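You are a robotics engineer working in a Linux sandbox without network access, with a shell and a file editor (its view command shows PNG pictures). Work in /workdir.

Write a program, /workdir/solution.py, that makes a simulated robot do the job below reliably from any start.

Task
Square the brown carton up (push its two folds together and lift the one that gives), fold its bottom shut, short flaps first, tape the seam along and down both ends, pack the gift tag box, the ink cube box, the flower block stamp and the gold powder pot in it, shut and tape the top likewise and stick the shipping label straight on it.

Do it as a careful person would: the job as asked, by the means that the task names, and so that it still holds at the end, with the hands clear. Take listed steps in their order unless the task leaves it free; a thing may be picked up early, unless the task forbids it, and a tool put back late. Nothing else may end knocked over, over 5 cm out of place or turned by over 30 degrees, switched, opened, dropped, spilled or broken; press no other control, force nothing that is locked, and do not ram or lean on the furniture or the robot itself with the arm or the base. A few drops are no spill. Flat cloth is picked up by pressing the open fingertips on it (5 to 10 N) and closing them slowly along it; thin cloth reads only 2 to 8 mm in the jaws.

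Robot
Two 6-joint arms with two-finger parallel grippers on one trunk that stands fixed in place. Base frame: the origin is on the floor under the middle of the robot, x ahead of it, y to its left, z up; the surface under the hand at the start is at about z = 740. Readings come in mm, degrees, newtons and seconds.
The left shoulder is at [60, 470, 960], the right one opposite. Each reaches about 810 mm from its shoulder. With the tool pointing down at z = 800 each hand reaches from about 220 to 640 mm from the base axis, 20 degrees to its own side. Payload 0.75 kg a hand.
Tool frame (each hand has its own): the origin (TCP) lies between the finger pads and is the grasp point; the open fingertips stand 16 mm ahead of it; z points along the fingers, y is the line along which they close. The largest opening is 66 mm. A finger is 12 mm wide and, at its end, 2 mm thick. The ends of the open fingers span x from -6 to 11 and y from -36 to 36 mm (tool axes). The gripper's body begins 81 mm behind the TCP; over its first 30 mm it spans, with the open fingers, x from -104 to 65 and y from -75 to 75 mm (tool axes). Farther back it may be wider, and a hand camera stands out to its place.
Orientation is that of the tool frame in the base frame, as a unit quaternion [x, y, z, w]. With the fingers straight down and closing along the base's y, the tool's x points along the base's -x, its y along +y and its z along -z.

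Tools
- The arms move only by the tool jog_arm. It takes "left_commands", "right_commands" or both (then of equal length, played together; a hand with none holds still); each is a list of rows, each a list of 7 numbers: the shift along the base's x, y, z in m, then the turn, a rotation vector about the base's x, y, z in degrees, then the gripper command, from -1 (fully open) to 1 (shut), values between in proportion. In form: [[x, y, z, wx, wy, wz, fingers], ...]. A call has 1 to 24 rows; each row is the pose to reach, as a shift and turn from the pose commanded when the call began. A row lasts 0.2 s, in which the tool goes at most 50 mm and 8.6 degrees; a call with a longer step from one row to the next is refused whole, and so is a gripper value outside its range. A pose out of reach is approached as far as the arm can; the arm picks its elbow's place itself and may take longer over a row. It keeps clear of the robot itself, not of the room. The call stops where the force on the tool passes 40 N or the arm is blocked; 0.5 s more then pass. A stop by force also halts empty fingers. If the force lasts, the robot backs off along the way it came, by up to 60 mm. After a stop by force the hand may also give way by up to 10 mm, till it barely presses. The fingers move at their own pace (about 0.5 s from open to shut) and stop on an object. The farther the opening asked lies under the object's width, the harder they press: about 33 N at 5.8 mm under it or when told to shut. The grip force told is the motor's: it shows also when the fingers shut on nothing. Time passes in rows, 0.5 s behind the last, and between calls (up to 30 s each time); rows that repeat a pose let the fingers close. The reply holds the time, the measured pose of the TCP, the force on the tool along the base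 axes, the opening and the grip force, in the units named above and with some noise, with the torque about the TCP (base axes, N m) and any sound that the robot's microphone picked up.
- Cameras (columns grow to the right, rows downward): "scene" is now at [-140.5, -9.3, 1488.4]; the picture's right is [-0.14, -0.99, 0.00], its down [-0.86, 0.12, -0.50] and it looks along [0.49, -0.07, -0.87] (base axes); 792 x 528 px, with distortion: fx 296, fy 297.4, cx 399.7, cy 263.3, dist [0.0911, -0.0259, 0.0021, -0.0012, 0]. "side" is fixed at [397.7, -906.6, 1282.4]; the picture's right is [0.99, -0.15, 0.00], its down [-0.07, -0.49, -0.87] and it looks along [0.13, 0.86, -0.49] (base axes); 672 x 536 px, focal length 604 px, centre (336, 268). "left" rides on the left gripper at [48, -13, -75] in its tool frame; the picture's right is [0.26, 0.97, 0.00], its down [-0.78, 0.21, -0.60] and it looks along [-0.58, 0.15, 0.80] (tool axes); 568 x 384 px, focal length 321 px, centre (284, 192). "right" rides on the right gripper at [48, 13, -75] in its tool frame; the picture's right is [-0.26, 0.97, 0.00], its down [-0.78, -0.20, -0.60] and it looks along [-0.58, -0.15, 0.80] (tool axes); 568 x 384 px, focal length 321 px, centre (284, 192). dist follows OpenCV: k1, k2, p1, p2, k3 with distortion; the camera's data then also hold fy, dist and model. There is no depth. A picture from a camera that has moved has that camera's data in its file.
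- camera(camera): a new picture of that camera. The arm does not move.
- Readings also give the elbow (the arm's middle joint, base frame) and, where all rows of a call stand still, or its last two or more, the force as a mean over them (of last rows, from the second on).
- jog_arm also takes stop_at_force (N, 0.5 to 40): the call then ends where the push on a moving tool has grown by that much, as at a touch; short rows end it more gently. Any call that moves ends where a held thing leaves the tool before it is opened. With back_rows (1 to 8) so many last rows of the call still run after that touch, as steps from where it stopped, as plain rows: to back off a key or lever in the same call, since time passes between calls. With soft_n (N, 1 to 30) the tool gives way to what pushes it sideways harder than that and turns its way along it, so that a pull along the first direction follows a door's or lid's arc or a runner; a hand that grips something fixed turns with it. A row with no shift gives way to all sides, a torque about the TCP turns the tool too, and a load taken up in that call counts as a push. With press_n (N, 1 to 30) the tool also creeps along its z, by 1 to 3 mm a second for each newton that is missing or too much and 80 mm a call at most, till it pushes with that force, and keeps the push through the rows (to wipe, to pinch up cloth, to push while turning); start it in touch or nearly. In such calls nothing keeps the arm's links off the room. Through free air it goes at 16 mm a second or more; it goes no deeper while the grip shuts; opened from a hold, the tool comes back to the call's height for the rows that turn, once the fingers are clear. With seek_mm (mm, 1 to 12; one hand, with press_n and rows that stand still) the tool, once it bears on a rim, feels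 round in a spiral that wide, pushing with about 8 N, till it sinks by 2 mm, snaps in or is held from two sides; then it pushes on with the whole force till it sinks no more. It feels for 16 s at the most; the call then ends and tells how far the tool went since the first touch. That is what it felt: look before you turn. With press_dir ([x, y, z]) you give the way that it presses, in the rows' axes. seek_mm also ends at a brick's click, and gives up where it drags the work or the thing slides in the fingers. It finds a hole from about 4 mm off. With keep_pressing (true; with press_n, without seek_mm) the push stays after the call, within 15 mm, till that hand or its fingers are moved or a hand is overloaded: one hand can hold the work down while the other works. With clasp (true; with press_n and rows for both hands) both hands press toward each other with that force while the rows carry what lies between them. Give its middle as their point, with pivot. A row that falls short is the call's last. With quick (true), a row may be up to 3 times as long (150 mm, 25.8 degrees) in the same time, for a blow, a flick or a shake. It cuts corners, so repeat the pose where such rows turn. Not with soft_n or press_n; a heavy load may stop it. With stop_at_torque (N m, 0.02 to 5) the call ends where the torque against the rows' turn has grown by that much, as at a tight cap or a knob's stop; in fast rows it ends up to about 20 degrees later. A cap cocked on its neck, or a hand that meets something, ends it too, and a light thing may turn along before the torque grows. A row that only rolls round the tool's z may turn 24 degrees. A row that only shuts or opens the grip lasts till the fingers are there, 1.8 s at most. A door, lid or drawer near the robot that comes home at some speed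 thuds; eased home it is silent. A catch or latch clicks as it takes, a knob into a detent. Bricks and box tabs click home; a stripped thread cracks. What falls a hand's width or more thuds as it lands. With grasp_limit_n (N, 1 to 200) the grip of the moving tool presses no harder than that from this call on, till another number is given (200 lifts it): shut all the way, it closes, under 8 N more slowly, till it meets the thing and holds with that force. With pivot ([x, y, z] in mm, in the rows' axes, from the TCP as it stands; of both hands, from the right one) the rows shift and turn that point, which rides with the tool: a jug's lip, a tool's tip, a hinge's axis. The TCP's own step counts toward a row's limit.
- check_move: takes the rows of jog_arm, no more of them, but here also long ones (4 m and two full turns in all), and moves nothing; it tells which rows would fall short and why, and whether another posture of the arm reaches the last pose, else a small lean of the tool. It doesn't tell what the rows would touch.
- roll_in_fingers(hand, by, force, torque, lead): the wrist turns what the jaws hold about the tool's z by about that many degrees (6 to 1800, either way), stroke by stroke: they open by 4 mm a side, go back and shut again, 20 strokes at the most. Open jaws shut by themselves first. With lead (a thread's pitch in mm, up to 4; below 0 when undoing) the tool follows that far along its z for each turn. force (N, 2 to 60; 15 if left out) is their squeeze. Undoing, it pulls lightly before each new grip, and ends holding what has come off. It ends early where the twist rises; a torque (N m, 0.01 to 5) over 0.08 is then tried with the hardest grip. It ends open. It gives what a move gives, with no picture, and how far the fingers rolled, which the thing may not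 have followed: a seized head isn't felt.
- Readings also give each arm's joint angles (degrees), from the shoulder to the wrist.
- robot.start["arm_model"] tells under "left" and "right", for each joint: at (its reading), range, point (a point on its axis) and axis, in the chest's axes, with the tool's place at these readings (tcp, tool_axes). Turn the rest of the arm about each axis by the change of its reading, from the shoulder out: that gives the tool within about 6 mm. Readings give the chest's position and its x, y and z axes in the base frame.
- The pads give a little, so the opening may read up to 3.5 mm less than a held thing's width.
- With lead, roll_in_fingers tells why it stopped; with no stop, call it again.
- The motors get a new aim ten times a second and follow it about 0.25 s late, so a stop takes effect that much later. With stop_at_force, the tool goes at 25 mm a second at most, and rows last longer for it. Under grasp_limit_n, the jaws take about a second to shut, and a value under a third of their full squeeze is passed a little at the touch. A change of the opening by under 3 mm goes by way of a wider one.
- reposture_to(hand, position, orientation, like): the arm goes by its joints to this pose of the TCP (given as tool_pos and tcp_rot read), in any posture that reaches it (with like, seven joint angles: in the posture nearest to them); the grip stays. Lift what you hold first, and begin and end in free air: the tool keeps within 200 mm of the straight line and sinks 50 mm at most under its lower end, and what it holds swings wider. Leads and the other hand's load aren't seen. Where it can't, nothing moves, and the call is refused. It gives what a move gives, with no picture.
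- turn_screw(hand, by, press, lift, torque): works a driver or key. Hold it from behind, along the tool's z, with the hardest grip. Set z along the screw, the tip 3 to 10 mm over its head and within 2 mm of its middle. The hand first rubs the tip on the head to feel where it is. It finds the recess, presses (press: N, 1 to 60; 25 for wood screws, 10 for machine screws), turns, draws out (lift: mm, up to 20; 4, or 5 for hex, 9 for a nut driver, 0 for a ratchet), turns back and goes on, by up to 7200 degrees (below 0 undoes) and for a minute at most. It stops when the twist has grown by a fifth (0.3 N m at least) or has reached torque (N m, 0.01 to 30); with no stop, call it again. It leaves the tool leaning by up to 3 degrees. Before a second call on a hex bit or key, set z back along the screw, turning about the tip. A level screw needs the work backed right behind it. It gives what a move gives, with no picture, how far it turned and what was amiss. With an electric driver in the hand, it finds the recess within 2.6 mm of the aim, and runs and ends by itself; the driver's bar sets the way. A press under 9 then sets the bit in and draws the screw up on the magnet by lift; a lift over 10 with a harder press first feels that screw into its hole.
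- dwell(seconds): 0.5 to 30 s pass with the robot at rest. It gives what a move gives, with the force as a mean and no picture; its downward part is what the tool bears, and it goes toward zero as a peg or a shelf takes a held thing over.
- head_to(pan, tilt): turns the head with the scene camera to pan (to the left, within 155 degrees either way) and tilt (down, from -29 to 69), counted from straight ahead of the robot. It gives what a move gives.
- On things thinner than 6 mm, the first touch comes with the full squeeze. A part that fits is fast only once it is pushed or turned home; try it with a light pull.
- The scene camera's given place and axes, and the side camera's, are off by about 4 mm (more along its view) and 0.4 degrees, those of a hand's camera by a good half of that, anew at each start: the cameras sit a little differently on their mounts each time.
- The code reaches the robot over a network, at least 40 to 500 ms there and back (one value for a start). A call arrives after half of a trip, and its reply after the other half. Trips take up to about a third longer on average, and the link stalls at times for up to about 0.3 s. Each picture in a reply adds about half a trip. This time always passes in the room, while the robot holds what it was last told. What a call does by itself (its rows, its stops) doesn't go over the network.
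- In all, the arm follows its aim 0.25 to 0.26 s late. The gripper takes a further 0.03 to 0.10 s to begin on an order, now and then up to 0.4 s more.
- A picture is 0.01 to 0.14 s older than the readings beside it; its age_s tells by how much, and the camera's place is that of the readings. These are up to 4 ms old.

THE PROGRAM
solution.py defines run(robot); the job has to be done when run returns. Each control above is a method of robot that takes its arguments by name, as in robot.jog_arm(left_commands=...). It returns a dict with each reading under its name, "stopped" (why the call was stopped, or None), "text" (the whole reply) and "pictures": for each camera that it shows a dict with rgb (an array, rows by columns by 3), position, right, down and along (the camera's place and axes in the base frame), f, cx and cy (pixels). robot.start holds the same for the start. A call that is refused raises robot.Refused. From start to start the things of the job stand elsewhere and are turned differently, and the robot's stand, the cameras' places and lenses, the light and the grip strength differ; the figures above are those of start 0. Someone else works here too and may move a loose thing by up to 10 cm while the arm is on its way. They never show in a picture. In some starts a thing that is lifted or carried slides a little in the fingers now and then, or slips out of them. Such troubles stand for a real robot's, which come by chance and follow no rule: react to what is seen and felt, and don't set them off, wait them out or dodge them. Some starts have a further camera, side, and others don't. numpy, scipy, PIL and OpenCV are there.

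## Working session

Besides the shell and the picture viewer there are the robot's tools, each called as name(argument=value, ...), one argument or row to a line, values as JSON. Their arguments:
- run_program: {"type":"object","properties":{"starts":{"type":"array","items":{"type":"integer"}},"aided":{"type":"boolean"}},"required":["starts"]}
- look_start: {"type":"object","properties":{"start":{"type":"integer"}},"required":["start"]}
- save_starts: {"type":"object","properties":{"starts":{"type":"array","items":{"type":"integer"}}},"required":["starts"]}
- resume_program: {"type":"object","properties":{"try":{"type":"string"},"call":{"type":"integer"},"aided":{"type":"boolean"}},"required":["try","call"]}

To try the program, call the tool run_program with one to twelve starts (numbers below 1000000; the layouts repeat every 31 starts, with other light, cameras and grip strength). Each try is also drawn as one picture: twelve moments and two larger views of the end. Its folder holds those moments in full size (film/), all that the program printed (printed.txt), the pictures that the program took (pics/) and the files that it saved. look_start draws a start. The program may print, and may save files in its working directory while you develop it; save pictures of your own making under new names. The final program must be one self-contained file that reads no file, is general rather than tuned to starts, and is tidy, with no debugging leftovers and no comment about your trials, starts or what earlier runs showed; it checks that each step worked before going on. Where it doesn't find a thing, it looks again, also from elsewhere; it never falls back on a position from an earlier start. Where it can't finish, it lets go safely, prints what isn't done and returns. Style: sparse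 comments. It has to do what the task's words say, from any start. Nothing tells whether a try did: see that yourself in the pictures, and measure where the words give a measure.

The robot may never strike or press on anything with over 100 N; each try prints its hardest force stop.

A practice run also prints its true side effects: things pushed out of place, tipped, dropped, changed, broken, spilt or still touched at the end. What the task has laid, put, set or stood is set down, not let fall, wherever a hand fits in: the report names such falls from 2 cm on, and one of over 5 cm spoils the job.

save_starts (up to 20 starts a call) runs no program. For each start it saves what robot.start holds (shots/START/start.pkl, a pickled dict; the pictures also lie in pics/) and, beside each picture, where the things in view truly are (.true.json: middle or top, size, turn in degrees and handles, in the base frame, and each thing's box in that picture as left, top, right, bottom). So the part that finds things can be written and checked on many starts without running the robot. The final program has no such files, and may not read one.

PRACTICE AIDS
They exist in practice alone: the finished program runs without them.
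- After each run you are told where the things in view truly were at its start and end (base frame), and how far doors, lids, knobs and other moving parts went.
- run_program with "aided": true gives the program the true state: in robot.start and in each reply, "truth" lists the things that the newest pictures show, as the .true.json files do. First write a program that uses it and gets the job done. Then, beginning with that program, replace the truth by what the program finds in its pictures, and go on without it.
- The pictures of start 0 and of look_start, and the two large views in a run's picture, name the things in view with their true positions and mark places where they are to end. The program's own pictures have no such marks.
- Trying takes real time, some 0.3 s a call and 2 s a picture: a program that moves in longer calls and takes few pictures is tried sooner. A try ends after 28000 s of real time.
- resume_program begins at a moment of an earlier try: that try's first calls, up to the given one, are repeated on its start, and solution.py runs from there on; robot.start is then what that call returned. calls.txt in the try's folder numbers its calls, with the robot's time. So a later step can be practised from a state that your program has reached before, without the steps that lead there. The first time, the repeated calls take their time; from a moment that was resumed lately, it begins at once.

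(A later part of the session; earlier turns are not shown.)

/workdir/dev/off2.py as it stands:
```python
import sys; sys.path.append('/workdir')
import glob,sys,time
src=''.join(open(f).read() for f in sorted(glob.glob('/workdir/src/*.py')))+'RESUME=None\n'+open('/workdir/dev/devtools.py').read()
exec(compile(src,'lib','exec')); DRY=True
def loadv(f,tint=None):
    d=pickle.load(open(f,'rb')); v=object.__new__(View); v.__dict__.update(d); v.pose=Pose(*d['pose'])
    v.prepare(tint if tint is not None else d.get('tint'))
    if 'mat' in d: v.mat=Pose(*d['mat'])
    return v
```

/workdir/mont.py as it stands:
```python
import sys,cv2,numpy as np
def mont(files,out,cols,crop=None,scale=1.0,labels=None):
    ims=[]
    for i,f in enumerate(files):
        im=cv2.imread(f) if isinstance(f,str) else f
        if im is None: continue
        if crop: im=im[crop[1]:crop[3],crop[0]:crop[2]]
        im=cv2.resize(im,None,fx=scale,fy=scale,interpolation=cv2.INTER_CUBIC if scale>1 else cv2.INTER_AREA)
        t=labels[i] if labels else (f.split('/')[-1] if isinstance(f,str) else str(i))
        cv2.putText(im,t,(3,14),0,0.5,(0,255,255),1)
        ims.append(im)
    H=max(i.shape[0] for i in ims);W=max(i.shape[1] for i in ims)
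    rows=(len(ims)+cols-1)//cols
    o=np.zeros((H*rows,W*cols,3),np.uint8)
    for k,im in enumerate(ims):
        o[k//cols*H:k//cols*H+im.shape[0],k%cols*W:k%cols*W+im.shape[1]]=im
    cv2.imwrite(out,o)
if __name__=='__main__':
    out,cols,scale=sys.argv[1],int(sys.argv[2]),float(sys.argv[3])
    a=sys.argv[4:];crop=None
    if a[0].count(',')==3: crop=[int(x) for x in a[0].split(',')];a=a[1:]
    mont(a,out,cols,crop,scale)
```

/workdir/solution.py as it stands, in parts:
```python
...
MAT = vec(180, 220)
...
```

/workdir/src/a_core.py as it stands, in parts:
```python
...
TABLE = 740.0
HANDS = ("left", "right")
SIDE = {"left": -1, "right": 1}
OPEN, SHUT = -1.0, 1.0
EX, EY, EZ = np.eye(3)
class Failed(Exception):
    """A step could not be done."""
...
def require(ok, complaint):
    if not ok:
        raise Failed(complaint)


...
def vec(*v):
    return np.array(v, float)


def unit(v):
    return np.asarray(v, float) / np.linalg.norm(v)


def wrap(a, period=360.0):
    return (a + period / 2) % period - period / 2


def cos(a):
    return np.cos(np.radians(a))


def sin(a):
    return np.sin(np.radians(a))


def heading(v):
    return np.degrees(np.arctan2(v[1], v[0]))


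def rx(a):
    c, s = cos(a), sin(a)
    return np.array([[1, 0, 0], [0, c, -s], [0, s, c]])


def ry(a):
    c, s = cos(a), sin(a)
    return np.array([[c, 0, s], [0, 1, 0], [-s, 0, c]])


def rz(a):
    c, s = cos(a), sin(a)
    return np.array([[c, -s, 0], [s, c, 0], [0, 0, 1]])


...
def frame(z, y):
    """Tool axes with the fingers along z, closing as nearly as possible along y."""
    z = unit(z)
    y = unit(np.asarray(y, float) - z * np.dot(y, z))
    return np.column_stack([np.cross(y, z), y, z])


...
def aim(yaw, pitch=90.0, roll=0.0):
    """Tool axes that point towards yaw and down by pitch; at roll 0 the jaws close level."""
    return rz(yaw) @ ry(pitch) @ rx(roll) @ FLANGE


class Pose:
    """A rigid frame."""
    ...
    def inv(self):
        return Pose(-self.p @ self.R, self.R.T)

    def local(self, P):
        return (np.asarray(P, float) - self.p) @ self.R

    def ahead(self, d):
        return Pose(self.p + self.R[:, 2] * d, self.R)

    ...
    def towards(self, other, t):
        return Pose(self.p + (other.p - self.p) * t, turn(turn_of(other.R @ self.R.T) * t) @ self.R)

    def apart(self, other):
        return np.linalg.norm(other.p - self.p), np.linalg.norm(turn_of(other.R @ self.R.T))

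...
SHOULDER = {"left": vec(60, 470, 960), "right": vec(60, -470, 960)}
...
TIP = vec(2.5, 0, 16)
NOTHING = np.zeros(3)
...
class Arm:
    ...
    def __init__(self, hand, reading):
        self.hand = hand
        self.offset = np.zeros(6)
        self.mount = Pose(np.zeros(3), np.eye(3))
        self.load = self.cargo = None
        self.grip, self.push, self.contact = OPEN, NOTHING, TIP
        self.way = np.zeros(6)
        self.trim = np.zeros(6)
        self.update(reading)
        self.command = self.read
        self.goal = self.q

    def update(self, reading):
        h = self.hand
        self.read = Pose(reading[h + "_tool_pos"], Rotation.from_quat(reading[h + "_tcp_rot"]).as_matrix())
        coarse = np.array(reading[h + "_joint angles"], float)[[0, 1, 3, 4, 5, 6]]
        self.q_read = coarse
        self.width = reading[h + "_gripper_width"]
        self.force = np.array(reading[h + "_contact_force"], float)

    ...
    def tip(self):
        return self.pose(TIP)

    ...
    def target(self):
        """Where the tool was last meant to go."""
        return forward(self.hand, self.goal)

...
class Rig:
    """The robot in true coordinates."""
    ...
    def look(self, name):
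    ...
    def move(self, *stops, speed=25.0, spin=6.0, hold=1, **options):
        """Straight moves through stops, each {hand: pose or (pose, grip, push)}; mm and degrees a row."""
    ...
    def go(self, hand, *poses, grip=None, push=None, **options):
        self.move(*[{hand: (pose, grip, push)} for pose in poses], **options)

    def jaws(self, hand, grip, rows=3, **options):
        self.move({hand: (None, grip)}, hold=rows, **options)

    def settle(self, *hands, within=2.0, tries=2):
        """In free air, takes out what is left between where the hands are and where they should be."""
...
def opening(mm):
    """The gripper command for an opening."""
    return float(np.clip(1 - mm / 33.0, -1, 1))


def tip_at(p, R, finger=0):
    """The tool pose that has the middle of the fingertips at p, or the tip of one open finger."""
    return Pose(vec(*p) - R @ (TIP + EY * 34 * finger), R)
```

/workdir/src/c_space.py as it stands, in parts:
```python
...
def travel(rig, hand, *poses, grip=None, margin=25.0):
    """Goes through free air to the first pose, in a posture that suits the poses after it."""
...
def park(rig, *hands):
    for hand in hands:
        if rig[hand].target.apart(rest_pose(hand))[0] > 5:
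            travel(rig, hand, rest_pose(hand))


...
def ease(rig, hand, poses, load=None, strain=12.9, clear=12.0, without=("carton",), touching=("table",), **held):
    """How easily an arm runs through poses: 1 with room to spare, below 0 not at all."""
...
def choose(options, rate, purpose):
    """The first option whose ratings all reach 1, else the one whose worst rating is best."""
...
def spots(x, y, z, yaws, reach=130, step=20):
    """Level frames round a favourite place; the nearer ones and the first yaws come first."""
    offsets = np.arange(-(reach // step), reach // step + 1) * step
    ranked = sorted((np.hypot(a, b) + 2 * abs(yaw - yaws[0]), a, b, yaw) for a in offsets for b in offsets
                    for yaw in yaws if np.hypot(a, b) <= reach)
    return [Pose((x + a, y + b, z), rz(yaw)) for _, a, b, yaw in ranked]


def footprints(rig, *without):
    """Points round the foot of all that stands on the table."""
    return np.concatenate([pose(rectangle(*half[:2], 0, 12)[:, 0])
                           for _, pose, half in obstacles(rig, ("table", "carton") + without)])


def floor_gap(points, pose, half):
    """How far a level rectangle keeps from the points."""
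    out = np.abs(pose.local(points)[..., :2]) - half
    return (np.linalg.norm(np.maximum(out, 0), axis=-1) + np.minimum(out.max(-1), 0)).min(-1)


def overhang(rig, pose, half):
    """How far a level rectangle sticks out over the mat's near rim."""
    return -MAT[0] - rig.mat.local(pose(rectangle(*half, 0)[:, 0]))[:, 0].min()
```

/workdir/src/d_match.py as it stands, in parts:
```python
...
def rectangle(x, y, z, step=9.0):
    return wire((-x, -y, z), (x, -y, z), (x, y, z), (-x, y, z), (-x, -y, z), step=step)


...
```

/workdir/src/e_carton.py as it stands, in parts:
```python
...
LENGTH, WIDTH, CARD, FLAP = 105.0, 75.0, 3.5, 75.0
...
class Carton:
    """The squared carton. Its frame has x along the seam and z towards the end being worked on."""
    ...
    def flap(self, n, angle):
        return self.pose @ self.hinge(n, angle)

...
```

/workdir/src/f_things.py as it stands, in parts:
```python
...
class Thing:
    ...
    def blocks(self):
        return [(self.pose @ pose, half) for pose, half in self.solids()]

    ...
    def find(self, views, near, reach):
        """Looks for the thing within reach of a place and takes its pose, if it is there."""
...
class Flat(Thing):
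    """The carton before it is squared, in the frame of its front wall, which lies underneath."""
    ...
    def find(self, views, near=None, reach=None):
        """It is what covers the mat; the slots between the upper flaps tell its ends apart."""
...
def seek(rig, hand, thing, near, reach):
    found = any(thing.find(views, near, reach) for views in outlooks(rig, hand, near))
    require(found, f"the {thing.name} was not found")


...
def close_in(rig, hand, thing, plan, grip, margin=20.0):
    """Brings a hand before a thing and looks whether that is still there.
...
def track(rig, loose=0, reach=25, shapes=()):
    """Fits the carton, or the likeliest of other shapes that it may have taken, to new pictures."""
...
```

```bash
cd /workdir; cat > src/g_square.py <<'E'
# ---------------------------------------------------------------- squaring the carton

LYING = Pose((0, 0, WIDTH + CARD), rx(90))
ON_FLAPS, ON_END = TABLE + 46 + FLAP, TABLE + 47
BOX_HALF = (LENGTH + CARD, WIDTH + CARD)
LEFT, RIGHT, FRONT, BACK = (-1, 0), (1, 0), (0, -1), (0, 1)
LOCK_ANGLES = (-25, 15, 45, 70, 90, 108, 118)


def pin(deep, y, z):
    """The left hand's tips on the lowest flap, in the flat carton's frame."""
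    return tip_at((55, y, z), aim(80, 42, 90)) if deep else tip_at((28, y, z), aim(85, 50, 90))


def on_fold(deep, angle, off=0.0):
    """The right hand with one finger against the fold that rises."""
    if not deep:
        return tip_at((105 + 147 * cos(angle) + off, -85, 3 + 150 * sin(angle)), aim(180, 75, 90), -1)
    low = np.interp(angle, (45, 60, 75, 90), (2, 6, 12, 20))
    return tip_at((105 + 150 * cos(angle) + 3 * sin(angle) + off, -15, 150 * sin(angle) - low),
                  aim(180, np.interp(angle, (30, 90), (75, 60)), 90), -1)


def on_lock(angle):
    """The left hand's tips on the short bottom flap, which keeps the carton square once it is folded in."""
    yaw, pitch = (np.interp(angle, LOCK_ANGLES, v) for v in ((25, 30, 40, 50, 60, 72, 78), (25, 22, 18, 15, 15, 15, 12)))
    return tip_at((-105 + 58 * sin(angle) - 3 * cos(angle), -42 - 58 * cos(angle) - 3 * sin(angle), 85), aim(yaw, pitch))


def raising(lying, upright, side):
    """The left hand's poses for gripping the upper long flap and standing the carton on its top flaps."""
    grip = Pose((-5, WIDTH + CARD / 2, 108), frame((1, 0, -1), (0, side, 0)))
    way = [lying.towards(upright, t) + EZ * z for t, z in ((0, 0), (0, 25), (0.25, 55), (0.5, 62), (0.75, 48), (1, 22), (1, 1))]
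    return [(lying @ grip).ahead(-60)] + [pose @ grip for pose in way]


def squaring_ease(rig, F):
    yield (45 - overhang(rig, F @ Flat.MIDDLE, Flat.HALF)) / 40
    yield (rig.mat.local(F(28, -140, 0))[0] + MAT[0] + 30) / 15
    yield ease(rig, "right", [F @ on_fold(False, 0, 14) + EZ * 50] + [F @ on_fold(False, a, 14) for a in (0, 45)], clear=6)
    yield ease(rig, "right", [F @ on_fold(True, a, 12) for a in (10, 45, 90)], clear=6)
    yield ease(rig, "left", [F @ pin(False, -140, 50), F @ pin(False, -112, 6), F @ pin(True, -150, 20), F @ pin(True, -102, 6)])
    yield ease(rig, "left", [F @ on_lock(a) for a in LOCK_ANGLES] + [F @ on_lock(118).ahead(-70)])
    yield max(ease(rig, "left", raising(F @ LYING, F @ LYING, side)[:3]) for side in (1, -1))


def slide(rig, flat):
    """Both hands press on the flat carton and slide it to where it can be squared."""
    feet = footprints(rig)

    def rate(F):
        yield floor_gap(feet, F @ Flat.MIDDLE, Flat.HALF) / 20
        yield from squaring_ease(rig, F)

    goal = choose(spots(485, rig.mat.p[1] + 85, TABLE, (-85, -75, -95, -65, -105)), rate, "to square the carton")
    start, end = flat.pose @ Flat.MIDDLE, goal @ Flat.MIDDLE
    count = int(max(np.divide(start.apart(end), (30, 10)))) + 1
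    shifts = [vec(x, y, 0) for x in range(-60, 61, 10) for y in range(-60, 61, 10)]
    path = [start]
    for t in np.arange(1, count) / count:
        direct = start.towards(end, t)
        path.append(direct + max(shifts, key=lambda d: min(floor_gap(feet, direct + d, Flat.HALF), 12) - 0.15 * np.hypot(*d[:2])))
    path.append(end)
    across = start.towards(end, 0.5).R.T @ EY * 100

    def hands(pose, z, force=0):
        return {h: (tip_at(pose(-SIDE[h] * across + EZ * z), aim(SIDE[h] * 45, 55)), SHUT, -EZ * force) for h in HANDS}

    for h in HANDS:
        travel(rig, h, hands(start, 60)[h][0], *[hands(pose, 6)[h][0] for pose in path], grip=SHUT)
    if still_there(rig, flat):
        rig.move(hands(start, 16), hands(start, 6, 10), speed=10)
        rig.move(*[hands(pose, 6, 10) for pose in path], speed=12, spin=4)
        rig.move(hands(end, 10), hands(end, 60), speed=15)
        flat.pose = goal
    park(rig, *HANDS)


def still_there(rig, flat):
    before = flat.pose
    return flat.find([rig.look(name) for name in ("scene", *HANDS)]) and before.apart(flat.pose)[0] < 15


def lift_fold(rig, flat, wedge):
    """Pins the lowest flap, pushes the folds together and lifts the one that gives.

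    The first lift eases the creases so that the tips can get deeper; the second squares the carton."""
    F, deep = flat.pose, flat.angle > 8
    rest = flat.angle if deep else 0
    travel(rig, "left", F @ pin(deep, -140, 50), F @ pin(deep, -105, 5), grip=SHUT)
    travel(rig, "right", F @ on_fold(deep, rest, 14) + EZ * 50, *[F @ on_fold(deep, a) for a in (rest, 45, 45 + 45 * deep)], grip=OPEN)
    if not still_there(rig, flat):
        return False
    F, inward = flat.pose, -flat.pose.R[:, 0]
    if deep:
        rig.move({"left": F @ pin(True, -135, 12), "right": F @ on_fold(True, rest, 12)}, speed=15)
        rig.settle(*HANDS, within=1.5)
        rig.go("left", F @ pin(True, -102, 11), speed=10)
        rig.go("left", F @ pin(True, -102, 5), push=-EZ * 12, speed=4)
        rig.go("right", F @ on_fold(True, rest), push=inward * 6, speed=4)
        rig.move(*[{"right": (F @ on_fold(True, a), None, inward * (6 - a / 45))} for a in (30, 45, 60, 75, 90)], speed=12)
        rig.go("right", F @ on_fold(True, 90) - EZ * 16, push=inward * 3 - EZ * 10, speed=5)
        return True
    rig.move({"left": F @ pin(False, -140, 8), "right": F @ on_fold(False, 0, 14)}, speed=15)
    rig.go("left", F @ pin(False, -140, -1), push=-EZ * 5, speed=3)
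    floor = rig["left"].tip[2] - TABLE
    rig.go("left", F @ pin(False, -135, floor + wedge), speed=3)
    rig.settle(*HANDS, within=0.8)
    rig.go("left", F @ pin(False, -112, floor + wedge), speed=6)
    rig.go("left", F @ pin(False, -112, floor + 2.5), push=-EZ * 12, speed=4)
    rig.go("right", F @ on_fold(False, 0), push=inward * 6, speed=4)
    rig.go("right", *[F @ on_fold(False, a) for a in (10, 20, 30, 45)], push=inward * 6, speed=8)
    rig.go("right", *[F @ on_fold(False, *p) for p in ((25, -2), (14, 4), (14, 20))], F @ on_fold(False, 14, 20) + EZ * 50, speed=12)
    rig.go("left", F @ pin(False, -125, 10), F @ pin(False, -145, 50))
    flat.angle = 14
    return False


def lock(rig, flat):
    """While the right hand holds the carton square, the left one folds a short bottom flap in."""
    F = flat.pose
    box = rig.things["carton"] = Carton(F @ LYING)
    rig.go("left", F @ pin(True, -102, 20), F @ pin(True, -170, 70))
    travel(rig, "left", F @ on_lock(-25).ahead(-15), *[F @ on_lock(a) for a in LOCK_ANGLES], margin=15)
    F = track(rig).pose @ LYING.inv()
    rig.go("left", *[F @ on_lock(a) for a in LOCK_ANGLES], speed=10)
    held = rig["right"].target
    rig.go("right", held + EZ * 14, speed=4)
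    rig.go("right", held + F.R @ vec(20, 0, 25), held + F.R @ vec(50, 0, 70), speed=10)
    rig.go("left", F @ on_lock(118).ahead(-25), speed=5)
    rig.go("left", F @ on_lock(118).ahead(-80), speed=15)
    box.flaps[LEFT, 1] = 75
    track(rig, 24)


def square_carton(rig):
    flat = rig.things["carton"]
    for wedge in (6, 6, 7.5, 4.5, 6, 7.5, 4.5, 6):
        if min(squaring_ease(rig, flat.pose)) < 0.4:
            slide(rig, flat)
        elif lift_fold(rig, flat, wedge):
            return lock(rig, flat)
        seek(rig, "left", flat, rig.mat.p, 0)
    raise Failed("the carton did not open")


def stand_up(rig):
    """Stands the carton up with its bottom on top, and goes on holding it."""
    box, feet, arm = rig.things["carton"], footprints(rig), rig["left"]

    def rate(option):
        U, side = option
        yield (floor_gap(feet, U, BOX_HALF) - 10) / 30
        yield ease(rig, "left", raising(box.pose, U, side))
        yield from closing_ease(rig, U, 0)

    options = [(U, side) for U in spots(440, 60, ON_FLAPS, (-90, -80, -100)) for side in (1, -1)]
    U, side = choose(options, rate, "to stand the carton up")
    travel(rig, "left", *raising(box.pose, U, side), grip=OPEN)
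    poses = raising(track(rig).pose, U, side)
    rig.go("left", *poses[:2], speed=15)
    rig.jaws("left", SHUT)
    arm.load = (0.1, EZ * 80)
    rig.go("left", *poses[2:-1], speed=20)
    rig.go("left", poses[-1], speed=6)
    arm.load, box.pose = None, U
    track(rig, 12)


E
cat > src/h_close.py <<'E'
# ---------------------------------------------------------------- folding the flaps

SHORT_WAY = ((-75, 75), (-52, 62), (-30, 54), (0, 56), (25, 58), (50, 55), (80, 48), (102, 44))


def on_short(hand, angle, r):
    """A hand's tips on the outside of the short flap at its own end, in the carton's frame."""
    return tip_at(Carton.hinge((SIDE[hand], 0), angle)(r, 0, 8), aim(8 if hand == "left" else 175, 30))


def over_shorts(x, z):
    """The open left hand upright between the long flaps, with a finger for each short one."""
    return tip_at((x, 0, z), aim(90))


def edge_grip(n, angle):
    """A pinch on a long flap's side edge: the back one's by the right hand, the front one's by the left."""
    hinge, inward = Carton.hinge(n, angle), -n[1] * EX
    z = inward * cos(20) - hinge.R[:, 0] * sin(20)
    return Pose(hinge(52, 0, CARD / 2) - inward * 90, frame(z, np.cross(inward, hinge.R[:, 0]) * -1))


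def over_seam(z, y=0.0):
    """The open left hand with a finger for each long flap."""
    return tip_at((-45, y, z), aim(0, 45))


def folding(n, start, end):
    return [edge_grip(n, a) for a in np.linspace(start, end, int(abs(end - start) / 16) + 2)]


def closing_ease(rig, U, start):
    yield ease(rig, "left", [U @ over_shorts(-28, 125), U @ over_shorts(0, 37)])
    for hand, n in (("right", BACK), ("left", FRONT)):
        yield ease(rig, hand, [U @ pose for pose in [edge_grip(n, start).ahead(-45)] + folding(n, start, 70)])
        yield ease(rig, hand, [U @ on_short(hand, *p) for p in SHORT_WAY if p[0] > start - 31])
    yield ease(rig, "left", [U @ over_seam(125, -20), U @ over_seam(53, -20)])


def pinch_flap(rig, hand, n, *further):
    """Takes a long flap by its side edge; further are the hand's later poses. Returns the flap's angle."""
    box = rig.things["carton"]
    for _ in range(3):
        grip = box.pose @ edge_grip(n, box.flaps[n, 1])
        travel(rig, hand, grip.ahead(-45), grip, *further, grip=opening(40), margin=15)
        track(rig, 15)
        far, angle = grip.apart(box.pose @ edge_grip(n, box.flaps[n, 1]))
        if far < 20:
            grip = box.pose @ edge_grip(n, box.flaps[n, 1])
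            rig.go(hand, grip.ahead(-35), grip, speed=12)
            rig.jaws(hand, SHUT)
            return box.flaps[n, 1]
    raise Failed("a long flap could not be pinched")


def let_go_of_flap(rig, hand):
    rig.jaws(hand, opening(16))
    rig.go(hand, rig[hand].target.ahead(-55), speed=12)


def fold_long_flaps(rig):
    """The right hand holds its short flap down. Ends with the left hand pressing all four flaps shut."""
    box = rig.things["carton"]
    box.flaps[RIGHT, 1] = 100
    travel(rig, "left", box.pose @ over_shorts(-28, 135), box.pose @ over_shorts(0, 37), grip=OPEN, margin=12)
    U = track(rig, 15).pose
    rig.go("left", U @ over_shorts(-28, 120))
    rig.settle("left", within=1)
    rig.go("left", *[U @ over_shorts(*p) for p in ((-28, 100), (-22, 75), (-10, 50), (0, 44), (0, 37))], speed=8)
    rig.go("right", U @ on_short("right", 60, 48), U @ on_short("right", 60, 48).ahead(-80), speed=15)
    box.flaps[LEFT, 1] = box.flaps[RIGHT, 1] = 95

    angle = pinch_flap(rig, "right", BACK, *[U @ edge_grip(BACK, a) for a in (0, 35, 70)])
    U = box.pose
    rig.go("right", *[U @ pose for pose in folding(BACK, angle, 42)], speed=8, push=-EZ * 3)
    box.flaps[BACK, 1] = 42
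    rig.go("left", rig["left"].target + U.R @ vec(0, -8, 35), speed=12)
    start = U @ edge_grip(FRONT, box.flaps[FRONT, 1])
    later = [U @ edge_grip(FRONT, a) for a in (0, 35, 70)]
    travel(rig, "left", start.ahead(-45), start, *later, grip=opening(40), margin=15)
    rig.go("right", *[U @ pose for pose in folding(BACK, 42, 70)], speed=8, push=-EZ * 4)
    box.flaps[BACK, 1], box.flaps[LEFT, 1], box.flaps[RIGHT, 1] = 70, 90, 90

    angle = pinch_flap(rig, "left", FRONT, *later)
    V = box.pose
    rig.go("left", *[V @ pose for pose in folding(FRONT, angle, 72)], speed=8, push=-EZ * 3)
    rig.go("left", *[V @ pose for pose in folding(FRONT, 72, 42)], speed=8)
    let_go_of_flap(rig, "left")
    box.flaps[FRONT, 1] = 30
    travel(rig, "left", V @ over_seam(128, -24), V @ over_seam(53, -20), grip=OPEN, margin=15)
    V = track(rig, 15).pose
    rig.go("left", V @ over_seam(118, -26), V @ over_seam(92, -22), V @ over_seam(80, -18), speed=10, push=-EZ * 3)
    let_go_of_flap(rig, "right")
    rig.go("left", V @ over_seam(53, -12), speed=8, push=-EZ * 20)
    box.flaps[BACK, 1] = box.flaps[FRONT, 1] = 87
    track(rig, 30)


def fold_bottom(rig):
    """One short flap is in already, and the left hand still holds the carton."""
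    U = rig.things["carton"].pose
    way = [U @ on_short("right", *p) for p in SHORT_WAY[2:]]
    travel(rig, "right", way[0].ahead(-25), *way, grip=SHUT, margin=15)
    rig.go("right", *way, speed=12)
    rig.jaws("left", OPEN)
    rig.go("left", rig["left"].target.ahead(-45))
    fold_long_flaps(rig)


def fold_top(rig):
    box = rig.things["carton"]
    for h in HANDS:
        travel(rig, h, box.pose @ on_short(h, *SHORT_WAY[0]).ahead(-30), *[box.pose @ on_short(h, *p) for p in SHORT_WAY],
               grip=SHUT, margin=15)
    U = track(rig, 15).pose
    rig.move(*[{h: U @ on_short(h, *p) for h in HANDS} for p in SHORT_WAY], speed=10)
    rig.go("left", U @ on_short("left", 60, 50), U @ on_short("left", 60, 50).ahead(-60), speed=15)
    box.flaps[LEFT, 1] = 55
    fold_long_flaps(rig)


E
cat > src/i_tape.py <<'E'
# ---------------------------------------------------------------- taping

GUN_GRIP = Pose((57, 0, -1), ry(-45) @ aim(180))
TOP = 46 + CARD
# The roller's way: place along the seam, height over the top, the gun's slope, push along the seam and push up.
UP_THE_WALL = ((122, -60, 82, -16, 0), (122, -10, 82, -16, 0), (119, 4, 82, -13, 0), (112, 12, 82, -9, -4), (95, 13, 80, -4, -8))
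ALONG = ((-5, 13, 75, -4, -8), (-90, 13, 55, -4, -8))
DOWN_THE_WALL = ((-106, 13, 45, -2, -7), (-116, 8, 38, 0, -6), (-121, -4, 33, 6, -3), (-122, -20, 30, 10, -2), (-122, -50, 30, 10, -2))
CUT = ((-122, -50, 52, 10, -2), (-150, -50, 52, 0, 0), (-155, 60, 60, 0, 0))


def rolling(s, z, slope, *_):
    """The gun with its roller in the seam's plane, in the carton's frame."""
    R = ry(slope) @ rx(90)
    return Pose(vec(s, 0, TOP + z) - R @ Gun.ROLLER, R)


def on_back_flap(z):
    return tip_at((0, 58, z), aim(-58, 33))


def hook(y, z):
    return tip_at((5, y, z), aim(-28, 45))


def carry_gun(rig, hold):
    """hold is the hand's pose in the gun's frame."""
    arm, gun = rig["right"], hold.inv()
    arm.load, arm.contact = (0.4, gun(110, 10, 0)), gun(Gun.ROLLER)
    arm.cargo = np.c_[gun(Gun.BALLS[:, :3]), Gun.BALLS[:, 3]]
    arm.hold = hold


def take_gun(rig):
    gun, arm = rig.things["tape gun"], rig["right"]
    _, grip = close_in(rig, "right", gun, lambda: [GUN_GRIP.ahead(-60), GUN_GRIP], opening(44))
    rig.go("right", grip.ahead(-35))
    rig.settle("right")
    rig.go("right", grip, speed=10)
    rig.jaws("right", SHUT, 4)
    require(14 < arm.width < 28, "the tape gun was not gripped")
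    carry_gun(rig, Pose(gun.pose.local(arm.pose.p) * vec(1, 0, 1), GUN_GRIP.R))
    arm.held = rig.things.pop("tape gun")
    rig.go("right", grip + EZ * 110, speed=15)


def put_gun_back(rig):
    arm = rig["right"]
    rest = arm.held.pose @ arm.hold
    travel(rig, "right", rest + EZ * 80, rest)
    rig.go("right", rest + EZ * 15)
    rig.settle("right")
    rig.go("right", rest - EZ * 2, speed=4)
    arm.load = None
    rig.go("right", rest)
    rig.jaws("right", opening(44))
    rig.things["tape gun"], arm.held, arm.cargo, arm.contact = arm.held, None, None, TIP
    rig.go("right", rest.ahead(-70))


def dragging(start, end, angle):
    return [start.towards(end, t) @ edge_grip(FRONT, angle) + EZ * 5 for t in np.linspace(0, 1, 6)]


def taping_ease(rig, U):
    arm = rig["right"]
    yield (40 - overhang(rig, U, BOX_HALF)) / 20
    yield ease(rig, "right", [U @ rolling(*p) @ arm.hold for p in ((145, -60, 82), UP_THE_WALL[0])], arm.load, 12.4, 4)
    way = ((175, 60, 82),) + UP_THE_WALL + ALONG + DOWN_THE_WALL + CUT
    yield ease(rig, "right", [U @ rolling(*p) @ arm.hold for p in way], arm.load, 13.6, 4)
    yield ease(rig, "left", [U @ over_seam(125), U @ over_seam(53)])
    yield ease(rig, "left", [U @ on_back_flap(85).ahead(-20), U @ on_back_flap(51)])
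    yield ease(rig, "left", [U @ hook(*p) for p in ((-104, 66), (-104, 34), (5, 34))], strain=13.6)


def bring_to_taping(rig):
    """The left hand drags the carton by a long flap to where the right arm is strong enough for the gun."""
    box, feet, arm = rig.things["carton"], footprints(rig), rig["right"]

    def rate(U):
        yield floor_gap(feet, U, BOX_HALF) / 20
        yield from taping_ease(rig, U)
        yield ease(rig, "left", dragging(box.pose, U, 45))

    U = choose(spots(425, -115, box.pose.p[2], (-35, -45, -25, -55), 100), rate, "to tape the carton")
    way = ((175, 60, 82),) + UP_THE_WALL + ALONG + DOWN_THE_WALL
    travel(rig, "right", *[U @ rolling(*p) @ arm.hold for p in way])
    rig.go("left", box.pose @ over_seam(125, -12), speed=12)
    box.flaps[BACK, 1] = box.flaps[FRONT, 1] = 45
    track(rig, 21)
    angle = pinch_flap(rig, "left", FRONT, *dragging(box.pose, U, box.flaps[FRONT, 1]))
    rig.go("left", *dragging(box.pose, U, angle), U @ edge_grip(FRONT, angle), speed=12)
    box.pose = U
    let_go_of_flap(rig, "left")


def lay_tape(rig):
    """The left hand holds the flaps down while the gun goes up one end, along the seam and down the other."""
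    box, arm = rig.things["carton"], rig["right"]
    travel(rig, "left", box.pose @ over_seam(125), box.pose @ over_seam(53), grip=OPEN, margin=15)
    U = track(rig, 15).pose
    rig.go("left", U @ over_seam(120))
    rig.settle("left", within=1)
    rig.go("left", U @ over_seam(80), push=-EZ * 5, speed=10)
    rig.go("left", U @ over_seam(53), push=-EZ * 20, speed=8)
    box.flaps[BACK, 1] = box.flaps[FRONT, 1] = 87
    U = track(rig, 30).pose

    def roll(*way, **options):
        rig.move(*[{"right": (U @ rolling(*p) @ arm.hold, None, U.R[:, 0] * p[3] + EZ * p[4])} for p in way], **options)

    roll((150, 20, 82, 0, 0), (145, -60, 82, 0, 0))
    rig.settle("right")
    roll((125, -60, 82, 0, 0), *UP_THE_WALL, speed=4)
    roll(ALONG[0], speed=7)
    rig.go("left", rig["left"].target + EZ * 40, speed=10)
    travel(rig, "left", U @ on_back_flap(85).ahead(-20), U @ on_back_flap(51), grip=SHUT, margin=15)
    rig.go("left", U @ on_back_flap(70))
    rig.go("left", U @ on_back_flap(51), push=-EZ * 18, speed=6)
    roll(ALONG[1], speed=7)
    roll(*DOWN_THE_WALL, speed=4)
    roll(*CUT[:2], speed=5, spin=3)
    roll(CUT[2])
    rig.go("left", rig["left"].target + EZ * 50)
    travel(rig, "right", Pose((480, -340, 900), rz(-20)) @ rolling(0, -TOP, 60) @ arm.hold)
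    track(rig, 30)


def clear_gun_place(rig):
    """The left hand pulls the carton away from where the gun belongs."""
    box, arm = rig.things["carton"], rig["right"]
    home = np.concatenate([pose(rectangle(*half[:2], 0, 12)[:, 0]) for pose, half in arm.held.blocks()])
    for _ in range(4):
        U = box.pose
        need = next(d for d in range(0, 400, 5) if floor_gap(home, U + U.R[:, 1] * d, BOX_HALF) > 22)
        if need == 0:
            return
        y = min(need + 12, 85) - 82
        travel(rig, "left", U @ hook(-104, 66), U @ hook(-104, 34), U @ hook(y, 34), grip=SHUT, margin=12)
        rig.go("left", U @ hook(-104, 34), U @ hook(y, 34), speed=10)
        rig.go("left", U @ hook(y - 20, 34), U @ hook(y - 20, 90))
        box.pose = U + U.R[:, 1] * (y + 82)
        track(rig)
    raise Failed("the tape gun's place could not be cleared")


def tape_seam(rig):
    lay_tape(rig)
    clear_gun_place(rig)
    put_gun_back(rig)


E
cat > src/j_pack.py <<'E'
# ---------------------------------------------------------------- carrying the carton between the hands

CORNER = vec(LENGTH + CARD, -WIDTH - CARD, 0)


def clasp(hand, tilt, gap, z, roll):
    """An open hand round one of two opposite corners, in the carton's frame."""
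    inward = -SIDE[hand] * unit([1, -1, 0])
    return tip_at(SIDE[hand] * CORNER + inward * (33 - gap) + EZ * z, aim(heading(inward), tilt, roll))


def carry(rig, ways, z, roll, force):
    """Takes the carton by two corners along the first good way; a way is a function of its present pose."""
    box, feet = rig.things["carton"], footprints(rig)

    def poses(hand, way):
        ends = [pose @ clasp(hand, tilt, 55, z, roll) for pose, tilt in (way[0], way[-1])]
        return ends[:1] + [pose @ clasp(hand, tilt, 0, z, roll) for pose, tilt in way] + ends[1:]

    def rate(option):
        make, end_ratings = option
        yield from end_ratings(feet)
        for h in HANDS:
            yield ease(rig, h, poses(h, make(box.pose)))

    make, _ = choose(ways, rate, "to move the carton")
    for h in HANDS:
        travel(rig, h, *poses(h, make(box.pose)), grip=OPEN)
    way = make(track(rig).pose)
    rig.move({h: way[0][0] @ clasp(h, way[0][1], 12, z, roll) for h in HANDS}, speed=10)
    rig.settle(*HANDS)
    stops = [{h: (pose @ clasp(h, tilt, 0, z, roll), None, -SIDE[h] * force * pose.R @ unit(CORNER)) for h in HANDS}
             for pose, tilt in way]
    rig.move(stops[0], speed=4)
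    rig.move(*stops[1:-1], speed=12)
    rig.move(stops[-1], speed=6)
    rig.move({h: poses(h, way)[-1] for h in HANDS}, speed=8)
    box.pose = way[-1][0]


def turn_over(rig):
    """Turns the carton about its diagonal and sets it on its taped bottom."""
    box, slant = rig.things["carton"], heading(CORNER)
    axle = Pose(-EZ * 16, rz(slant))

    def option(end, sense):
        def make(U):
            down = end @ Pose(NOTHING, rx(180))
            high = Pose((430, end.p[1] - 20, 925), rz(-75))
            return ([(U, 30), (U + EZ * 30, 25)]
                    + [(high @ Pose(NOTHING, rx(sense * a)) @ axle.inv(), 15 * cos(a)) for a in range(0, 181, 15)]
                    + [(down + EZ * 25, -28), (down + EZ * 2, -32)])

        def ratings(feet):
            yield (floor_gap(feet, end, BOX_HALF) - 10) / 30
            yield from closing_ease(rig, end, -50)

        return make, ratings

    carry(rig, [option(U, sense) for U in spots(425, 35, ON_END, (-100, -90, -110), 100) for sense in (1, -1)], -16, 180, 11)
    box.pose = Pose((*box.pose.p[:2], ON_END), rz(box.pose.yaw))
    box.flaps = {(n, end): 0 if end > 0 else 90 for n, end in box.flaps}
    track(rig, 9)


# ---------------------------------------------------------------- packing

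PLACES = {"gift tag box": (-57, 19, 0, 90, 8), "ink cube box": (47, -24, 0, 78, 0),
          "flower block stamp": (40, 39, 90, 72, 0), "gold powder pot": (-45, -45, -90, 78, 0)}


def spread_flaps(rig):
    """Bends the top flaps outwards, opposite ones together, to make room for the hand."""
    box = rig.things["carton"]
    for pair, inset, slopes in (((LEFT, RIGHT), 30, ((-85, 60), (70, 60))), ((BACK, FRONT), 22, ((-75, 58), (65, 58)))):
        def hands(angle, r, gap):
            return {h: tip_at(box.flap(n, angle)(r, 0, -gap), aim(*slope)) for h, n, slope in zip(HANDS, pair, slopes)}

        out = [(0, 105, 30), (0, 62, inset), (-15, 62, 7), (-30, 62, 5), (-45, 60, 4), (-60, 58, 4), (-85, 54, 3), (-105, 52, 3)]
        for h in HANDS:
            travel(rig, h, *[hands(*p)[h] for p in out], grip=SHUT, margin=15)
        track(rig)
        rig.move(*[hands(*p) for p in out], speed=10)
        rig.move(*[hands(*p) for p in ((-70, 60, 4), (-40, 75, 10), (-25, 115, 10))], speed=15)
        box.flaps.update({(n, 1): -54 for n in pair})
    park(rig, "right")
    track(rig, 24)


def lowering(box, place):
    """A thing's poses on its way down to its place in the carton."""
    x, y, yaw = place
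    inner, end = (Pose((*box.pose(a, b, 0)[:2], TABLE + 2 * CARD), box.pose.R @ rz(yaw)) for a, b in ((0.8 * x, 0.75 * y), (x, y)))
    return [inner + EZ * 110, inner + EZ * 68, end + EZ * 42, end + EZ * 12, end]


def pack(rig, good):
    box, arm = rig.things["carton"], rig["left"]
    x, y, yaw, pitch, off = PLACES[good.name]
    length, width, height = good.size

    def grips():
        away = heading(good.pose.p - SHOULDER["left"]) - good.pose.yaw
        turns = [away + a for a in (0, 30, -30, 60, -60, 90, -90)] if good.round else sorted((0, 180), key=lambda a: abs(wrap(a - away)))
        return [(a, tip_at((off, 0, height - 15), rx(lean) @ aim(0, pitch - less))) for less, lean in
                ((0, 0), (8, 0), (0, 8), (0, -8), (8, 8), (8, -8), (16, 0), (8, 16), (8, -16), (24, 0)) for a in turns]

    def rate(option):
        grip = good.pose @ Pose(NOTHING, rz(option[0])) @ option[1]
        yield ease(rig, "left", [grip + EZ * 60, grip], strain=13.6, clear=2, without=(good.name,),
                   touching=("table", "board"), width=min(66, width + 16))
        yield ease(rig, "left", [pose @ option[1] for pose in lowering(box, (x, y, yaw))], strain=13.6, clear=0,
                   without=(good.name, "carton"), width=width)

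    def plan():
        a, arm.hold = choose(grips(), rate, f"to grip the {good.name}")
        grip = Pose(NOTHING, rz(a)) @ arm.hold
        return [grip + EZ * 60, grip]

    above, grip = close_in(rig, "left", good, plan, opening(min(66, width + 16)))
    rig.go("left", above - EZ * 25)
    rig.settle("left", within=1)
    rig.go("left", grip, speed=12)
    rig.jaws("left", SHUT)
    require(abs(arm.width - width + 2) < 5, f"the {good.name} was not gripped")
    arm.held = rig.things.pop(good.name)
    arm.cargo = np.array([(*arm.hold.local((s, 0, height / 2)), width / 2) for s in np.linspace(-0.5, 0.5, 4) * (length - width)])
    rig.go("left", grip + EZ * 70, speed=15)
    travel(rig, "left", *[pose @ arm.hold for pose in lowering(box, (x, y, yaw))], margin=15)
    way = lowering(track(rig), (x, y, yaw))
    rig.go("left", *[pose @ arm.hold for pose in way[:-1]], speed=12)
    rig.settle("left", within=1)
    rig.go("left", way[-1] @ arm.hold, speed=5)
    rig.jaws("left", opening(width + 7))
    good.pose, good.z = way[-1], way[-1].p[2]
    rig.things[good.name], arm.held, arm.cargo = good, None, None
    rig.go("left", way[-1] @ arm.hold + EZ * 25, way[0] @ arm.hold + EZ * 10, speed=15)
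    rig.look("left")


def pack_goods(rig):
    for name in PLACES:
        pack(rig, rig.things[name])
    for name in PLACES:
        del rig.things[name]


E
cat > src/k_label.py <<'E'
# ---------------------------------------------------------------- the label

LABEL_PLACE = Pose((0, -24, TOP), rz(180))
LAYING = ((-18, 100, 0), (-18, 68, 0), (-20, 55, 0), (-30, 40, 2), (-38, 20, 6), (-42, 4, 10))


def laying(pinch, s, z, tilt):
    """The right hand with the label's end at s and z in the frame of the label's place."""
    return tip_at((s, 0, z), ry(tilt) @ pinch)


def dab(s, z):
    return tip_at((s, 0, z), aim(180, 55))


def label_ease(rig, U, pinch):
    place = U @ LABEL_PLACE
    yield ease(rig, "right", [place @ laying(pinch, *p) for p in LAYING + ((-75, 8, 10), (-130, 50, 10))], clear=4, width=12)
    yield ease(rig, "left", [place @ dab(100, 80), place @ dab(35, 0), place @ dab(-50, 0)])


def bring_to_labelling(rig):
    def option(end):
        def ratings(feet):
            yield floor_gap(feet, end, BOX_HALF) / 30
            yield from label_ease(rig, end, aim(0, 20, 90))

        return lambda U: [(U, 35)] + [(U.towards(end, t) + EZ * 4, 35) for t in (0, 0.33, 0.66, 1)] + [(end, 35)], ratings

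    carry(rig, [option(U) for U in spots(430, 10, ON_END, (-80, -70, -90), 100)], 10, 0, 11)
    track(rig)


def stick_label(rig):
    box, label, arm = rig.things["carton"], rig.things["shipping label"], rig["right"]
    peeling = [vec(*p) for p in ((-8, 0, 12), (-25, 0, 35), (-50, 0, 70), (-60, 0, 110))]

    def poses(pinch):
        grip = tip_at((-42, 0, -1), pinch)
        return [grip.ahead(-45), grip] + [grip + shift for shift in peeling]

    def rate(pinch):
        yield ease(rig, "right", [label.pose @ pose for pose in poses(pinch)], clear=6, touching=(label.name,), width=22)
        yield from label_ease(rig, box.pose, pinch)

    def plan():
        options = [aim(yaw, pitch, 90) for yaw, pitch in ((0, 20), (15, 20), (-15, 20), (0, 28), (30, 20), (-30, 20), (0, 36))]
        arm.hold = tip_at((-42, 0, -1), choose(options, rate, "to take the label"))
        return poses(arm.hold.R)

    way = close_in(rig, "right", label, plan, opening(22), 10)
    rig.go("right", way[1].ahead(-30))
    rig.settle("right", within=1)
    rig.go("right", way[1], speed=8)
    rig.jaws("right", SHUT)
    rig.go("right", *way[2:], speed=10)
    pinch = arm.hold.R
    arm.cargo = np.array([(*arm.hold.local((x, y, 0)), 14) for x in (-30, -5, 20, 45) for y in (-26, 0, 26)])
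    place = box.pose @ LABEL_PLACE
    travel(rig, "right", *[place @ laying(pinch, *p) for p in LAYING])
    travel(rig, "left", place @ dab(100, 80), place @ dab(0, 0), grip=opening(40))
    place = track(rig).pose @ LABEL_PLACE
    rig.go("right", place @ laying(pinch, *LAYING[0]))
    rig.settle("right", within=1)
    rig.go("right", *[place @ laying(pinch, *p) for p in LAYING[1:]], speed=6)

    def press(s):
        rig.move({"left": place @ dab(s, 14)}, {"left": (place @ dab(s, 1), None, -EZ * 10)}, speed=8)

    rig.go("left", place @ dab(35, 25))
    press(35)
    rig.go("left", place @ dab(35, 14))
    press(5)
    rig.go("right", place @ laying(pinch, -40, 8, 10), grip=opening(12), hold=3)
    rig.go("right", place @ laying(pinch, -75, 8, 10), speed=4)
    arm.cargo = None
    rig.go("right", place @ laying(pinch, -130, 50, 10))
    for before, s in ((5, -25), (-25, -47)):
        rig.go("left", place @ dab(before, 14))
        press(s)
    rig.go("left", place @ dab(-47, 20), place @ dab(60, 110))
    rig.look("left")
    park(rig, *HANDS)
    rig.look("scene")


E
cat > src/z_run.py <<'E'
# ---------------------------------------------------------------- the job

STEPS = [("find the things", survey), ("square the carton", square_carton), ("stand it up", stand_up),
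         ("fold the bottom", fold_bottom), ("take the tape gun", take_gun), ("bring it to taping", bring_to_taping),
         ("tape the bottom", tape_seam), ("turn the carton over", turn_over), ("spread the flaps", spread_flaps),
         ("pack the goods", pack_goods), ("fold the top", fold_top), ("take the tape gun", take_gun),
         ("bring it to taping", bring_to_taping), ("tape the top", tape_seam), ("bring it to labelling", bring_to_labelling),
         ("stick the label on", stick_label)]


def run(robot):
    rig = Rig(robot)
    for i, (name, step) in enumerate(STEPS):
        try:
            step(rig)
        except (Failed, robot.Refused) as trouble:
            print(f"Not done, because {trouble}:", ", ".join(name for name, _ in STEPS[i:]))
            return
E
sed -i 's/self.load = self.cargo = None/self.load = self.cargo = self.held = self.hold = None/' src/a_core.py
cat dev/lay.py; sed -n 1,43p dev/tc.py
```

```text
exec(open('/workdir/dev/off2.py').read())
def truths(s):
    T={}
    for f in glob.glob(f'/workdir/shots/{s}/**/*.true.json',recursive=True):
        j=json.load(open(f)); j=j['things'] if isinstance(j,dict) and 'things' in j else j
        for t in j: T[t['name']]=t
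    return T
if __name__=='__main__':
  ims=[]
  for s in range(31):
    st_=pickle.load(open(f'/workdir/shots/{s}/start.pkl','rb')); v=View(st_['pictures']['scene']); m=find_mat(v); T=truths(s)
    print(s,None if m is None else (m.p[:2].tolist(),round(m.yaw,1)),T['shipping label']['centre'][:2],T['shipping label']['yaw'],'side' in st_['pictures'],end=' | ' if s%2==0 else '\n')
    im=np.nan_to_num(v.sample(v.smooth,grid(Pose(EZ*TABLE,np.eye(3)),np.arange(850,150,-3.),np.arange(700,-700,-3.)))).astype(np.uint8)[:,:,::-1].copy(); ims.append(im)
  import mont; mont.mont(ims[:16],'/workdir/v/a.png',4,labels=[str(i) for i in range(16)]); mont.mont(ims[16:],'/workdir/v/b.png',4,labels=[str(i) for i in range(16,31)])
exec(open('/workdir/dev/off2.py').read())
import mont
def truecarton(T):
    DEV.truth=T; B=truebox(); flip=rx(180) if B.R[2,2]<-0.7 else np.eye(3)
    box=Carton(Pose(B.p,B.R@flip))
    for (n,end) in box.flaps:
        m=flip@vec(*n,end); k=f"{NAMES[round(m[0]),round(m[1])]} {'bottom' if m[2]>0 else 'top'} flap"
        box.flaps[n,end]=T[k]['now'] if k in T else (90. if (end<0 and B.p[2]<800) or (end>0 and n[0] and B.R[2,2]**2>.5) else 0.)
    return box
def draw(v,box,col=(0,255,255),im=None,z=2):
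    if im is None: im=cv2.resize(v.rgb[:,:,::-1],None,fx=z,fy=z,interpolation=cv2.INTER_CUBIC)
    pl=box.plates()
    for k,(p,h) in pl.items():
        W=p(rectangle(h[0],h[1],0,4))[:,0]; W=W[~hidden(W,box.pose.local(v.pose.p),[b for kk,b in pl.items() if kk!=k])]
        for u in (v.project(box.pose(W))+.5)*z: cv2.circle(im,tuple(u.astype(int)),0,col,-1)
    return im
def crop(v,im,p,r=170,z=2):
    c=(v.project(p)*z).astype(int); return im[max(c[1]-r,0):c[1]+r,max(c[0]-r,0):c[0]+r]

def cases(runs):
    rng=np.random.default_rng(0); out=[]
    for p in runs:
        T={}
        for f in sorted(glob.glob(f'/workdir/runs/{p}*/v*_scene.pkl')):
            v=loadv(f); T={**{k:t for k,t in T.items() if 'flap' in k},**v.truth}
            if sum('flap' in k for k in v.truth)<4: continue
            box=truecarton(v.truth); DEV.truth=T; b2=truecarton(T); box.flaps=b2.flaps; up=abs(box.pose.R[2,2])
            if not (up>0.997 or abs(box.pose.R[2,1])>0.998): continue
            prior=copy.deepcopy(box); R=box.pose.R
            prior.pose=Pose(box.pose.p+vec(*rng.uniform(-18,18,2),0),rz(rng.uniform(-8,8))@R)
            for n in SHORT+LONG: prior.flaps[n,1]+=rng.uniform(-15,15)
            out.append((f,v,box,prior))
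    return out
def evaluate(C,show=False):
    E=[]; ims=[]; labs=[]
    for f,v,box,prior in C:
        t=time.time(); got,q,c=prior.fit([v],30,12,30); t=time.time()-t
        e=got.pose.p-box.pose.p; a=turn_of(got.pose.R@box.pose.R.T)[2]; fe=np.array([got.flaps[n,1]-box.flaps[n,1] for n in SHORT+LONG])
        E.append((*e[:2],a,q,c,*fe,t))
        if show and (np.hypot(*e[:2])>5 or abs(a)>2.5):
            print(f[14:17],f[-14:-10],e[:2],round(a,1),round(q,2),round(c),fe.round()); ims.append(crop(v,draw(v,got),box.pose.p)); labs.append(f[14:17]+f[-14:-10])
    E=np.array(E); r=lambda x: np.round(x,2).tolist(); print(PAR,len(E),'mean',r(E.mean(0)[:5]),'std',r(E.std(0)[:4]),'flap',r(np.median(np.abs(E[:,5:9]))),r(np.mean(np.abs(E[:,5:9])>15)),'t',r(E[:,9].mean()))
    if ims: mont.mont(ims[:12],'/workdir/v/a.png',4,labels=labs)
```

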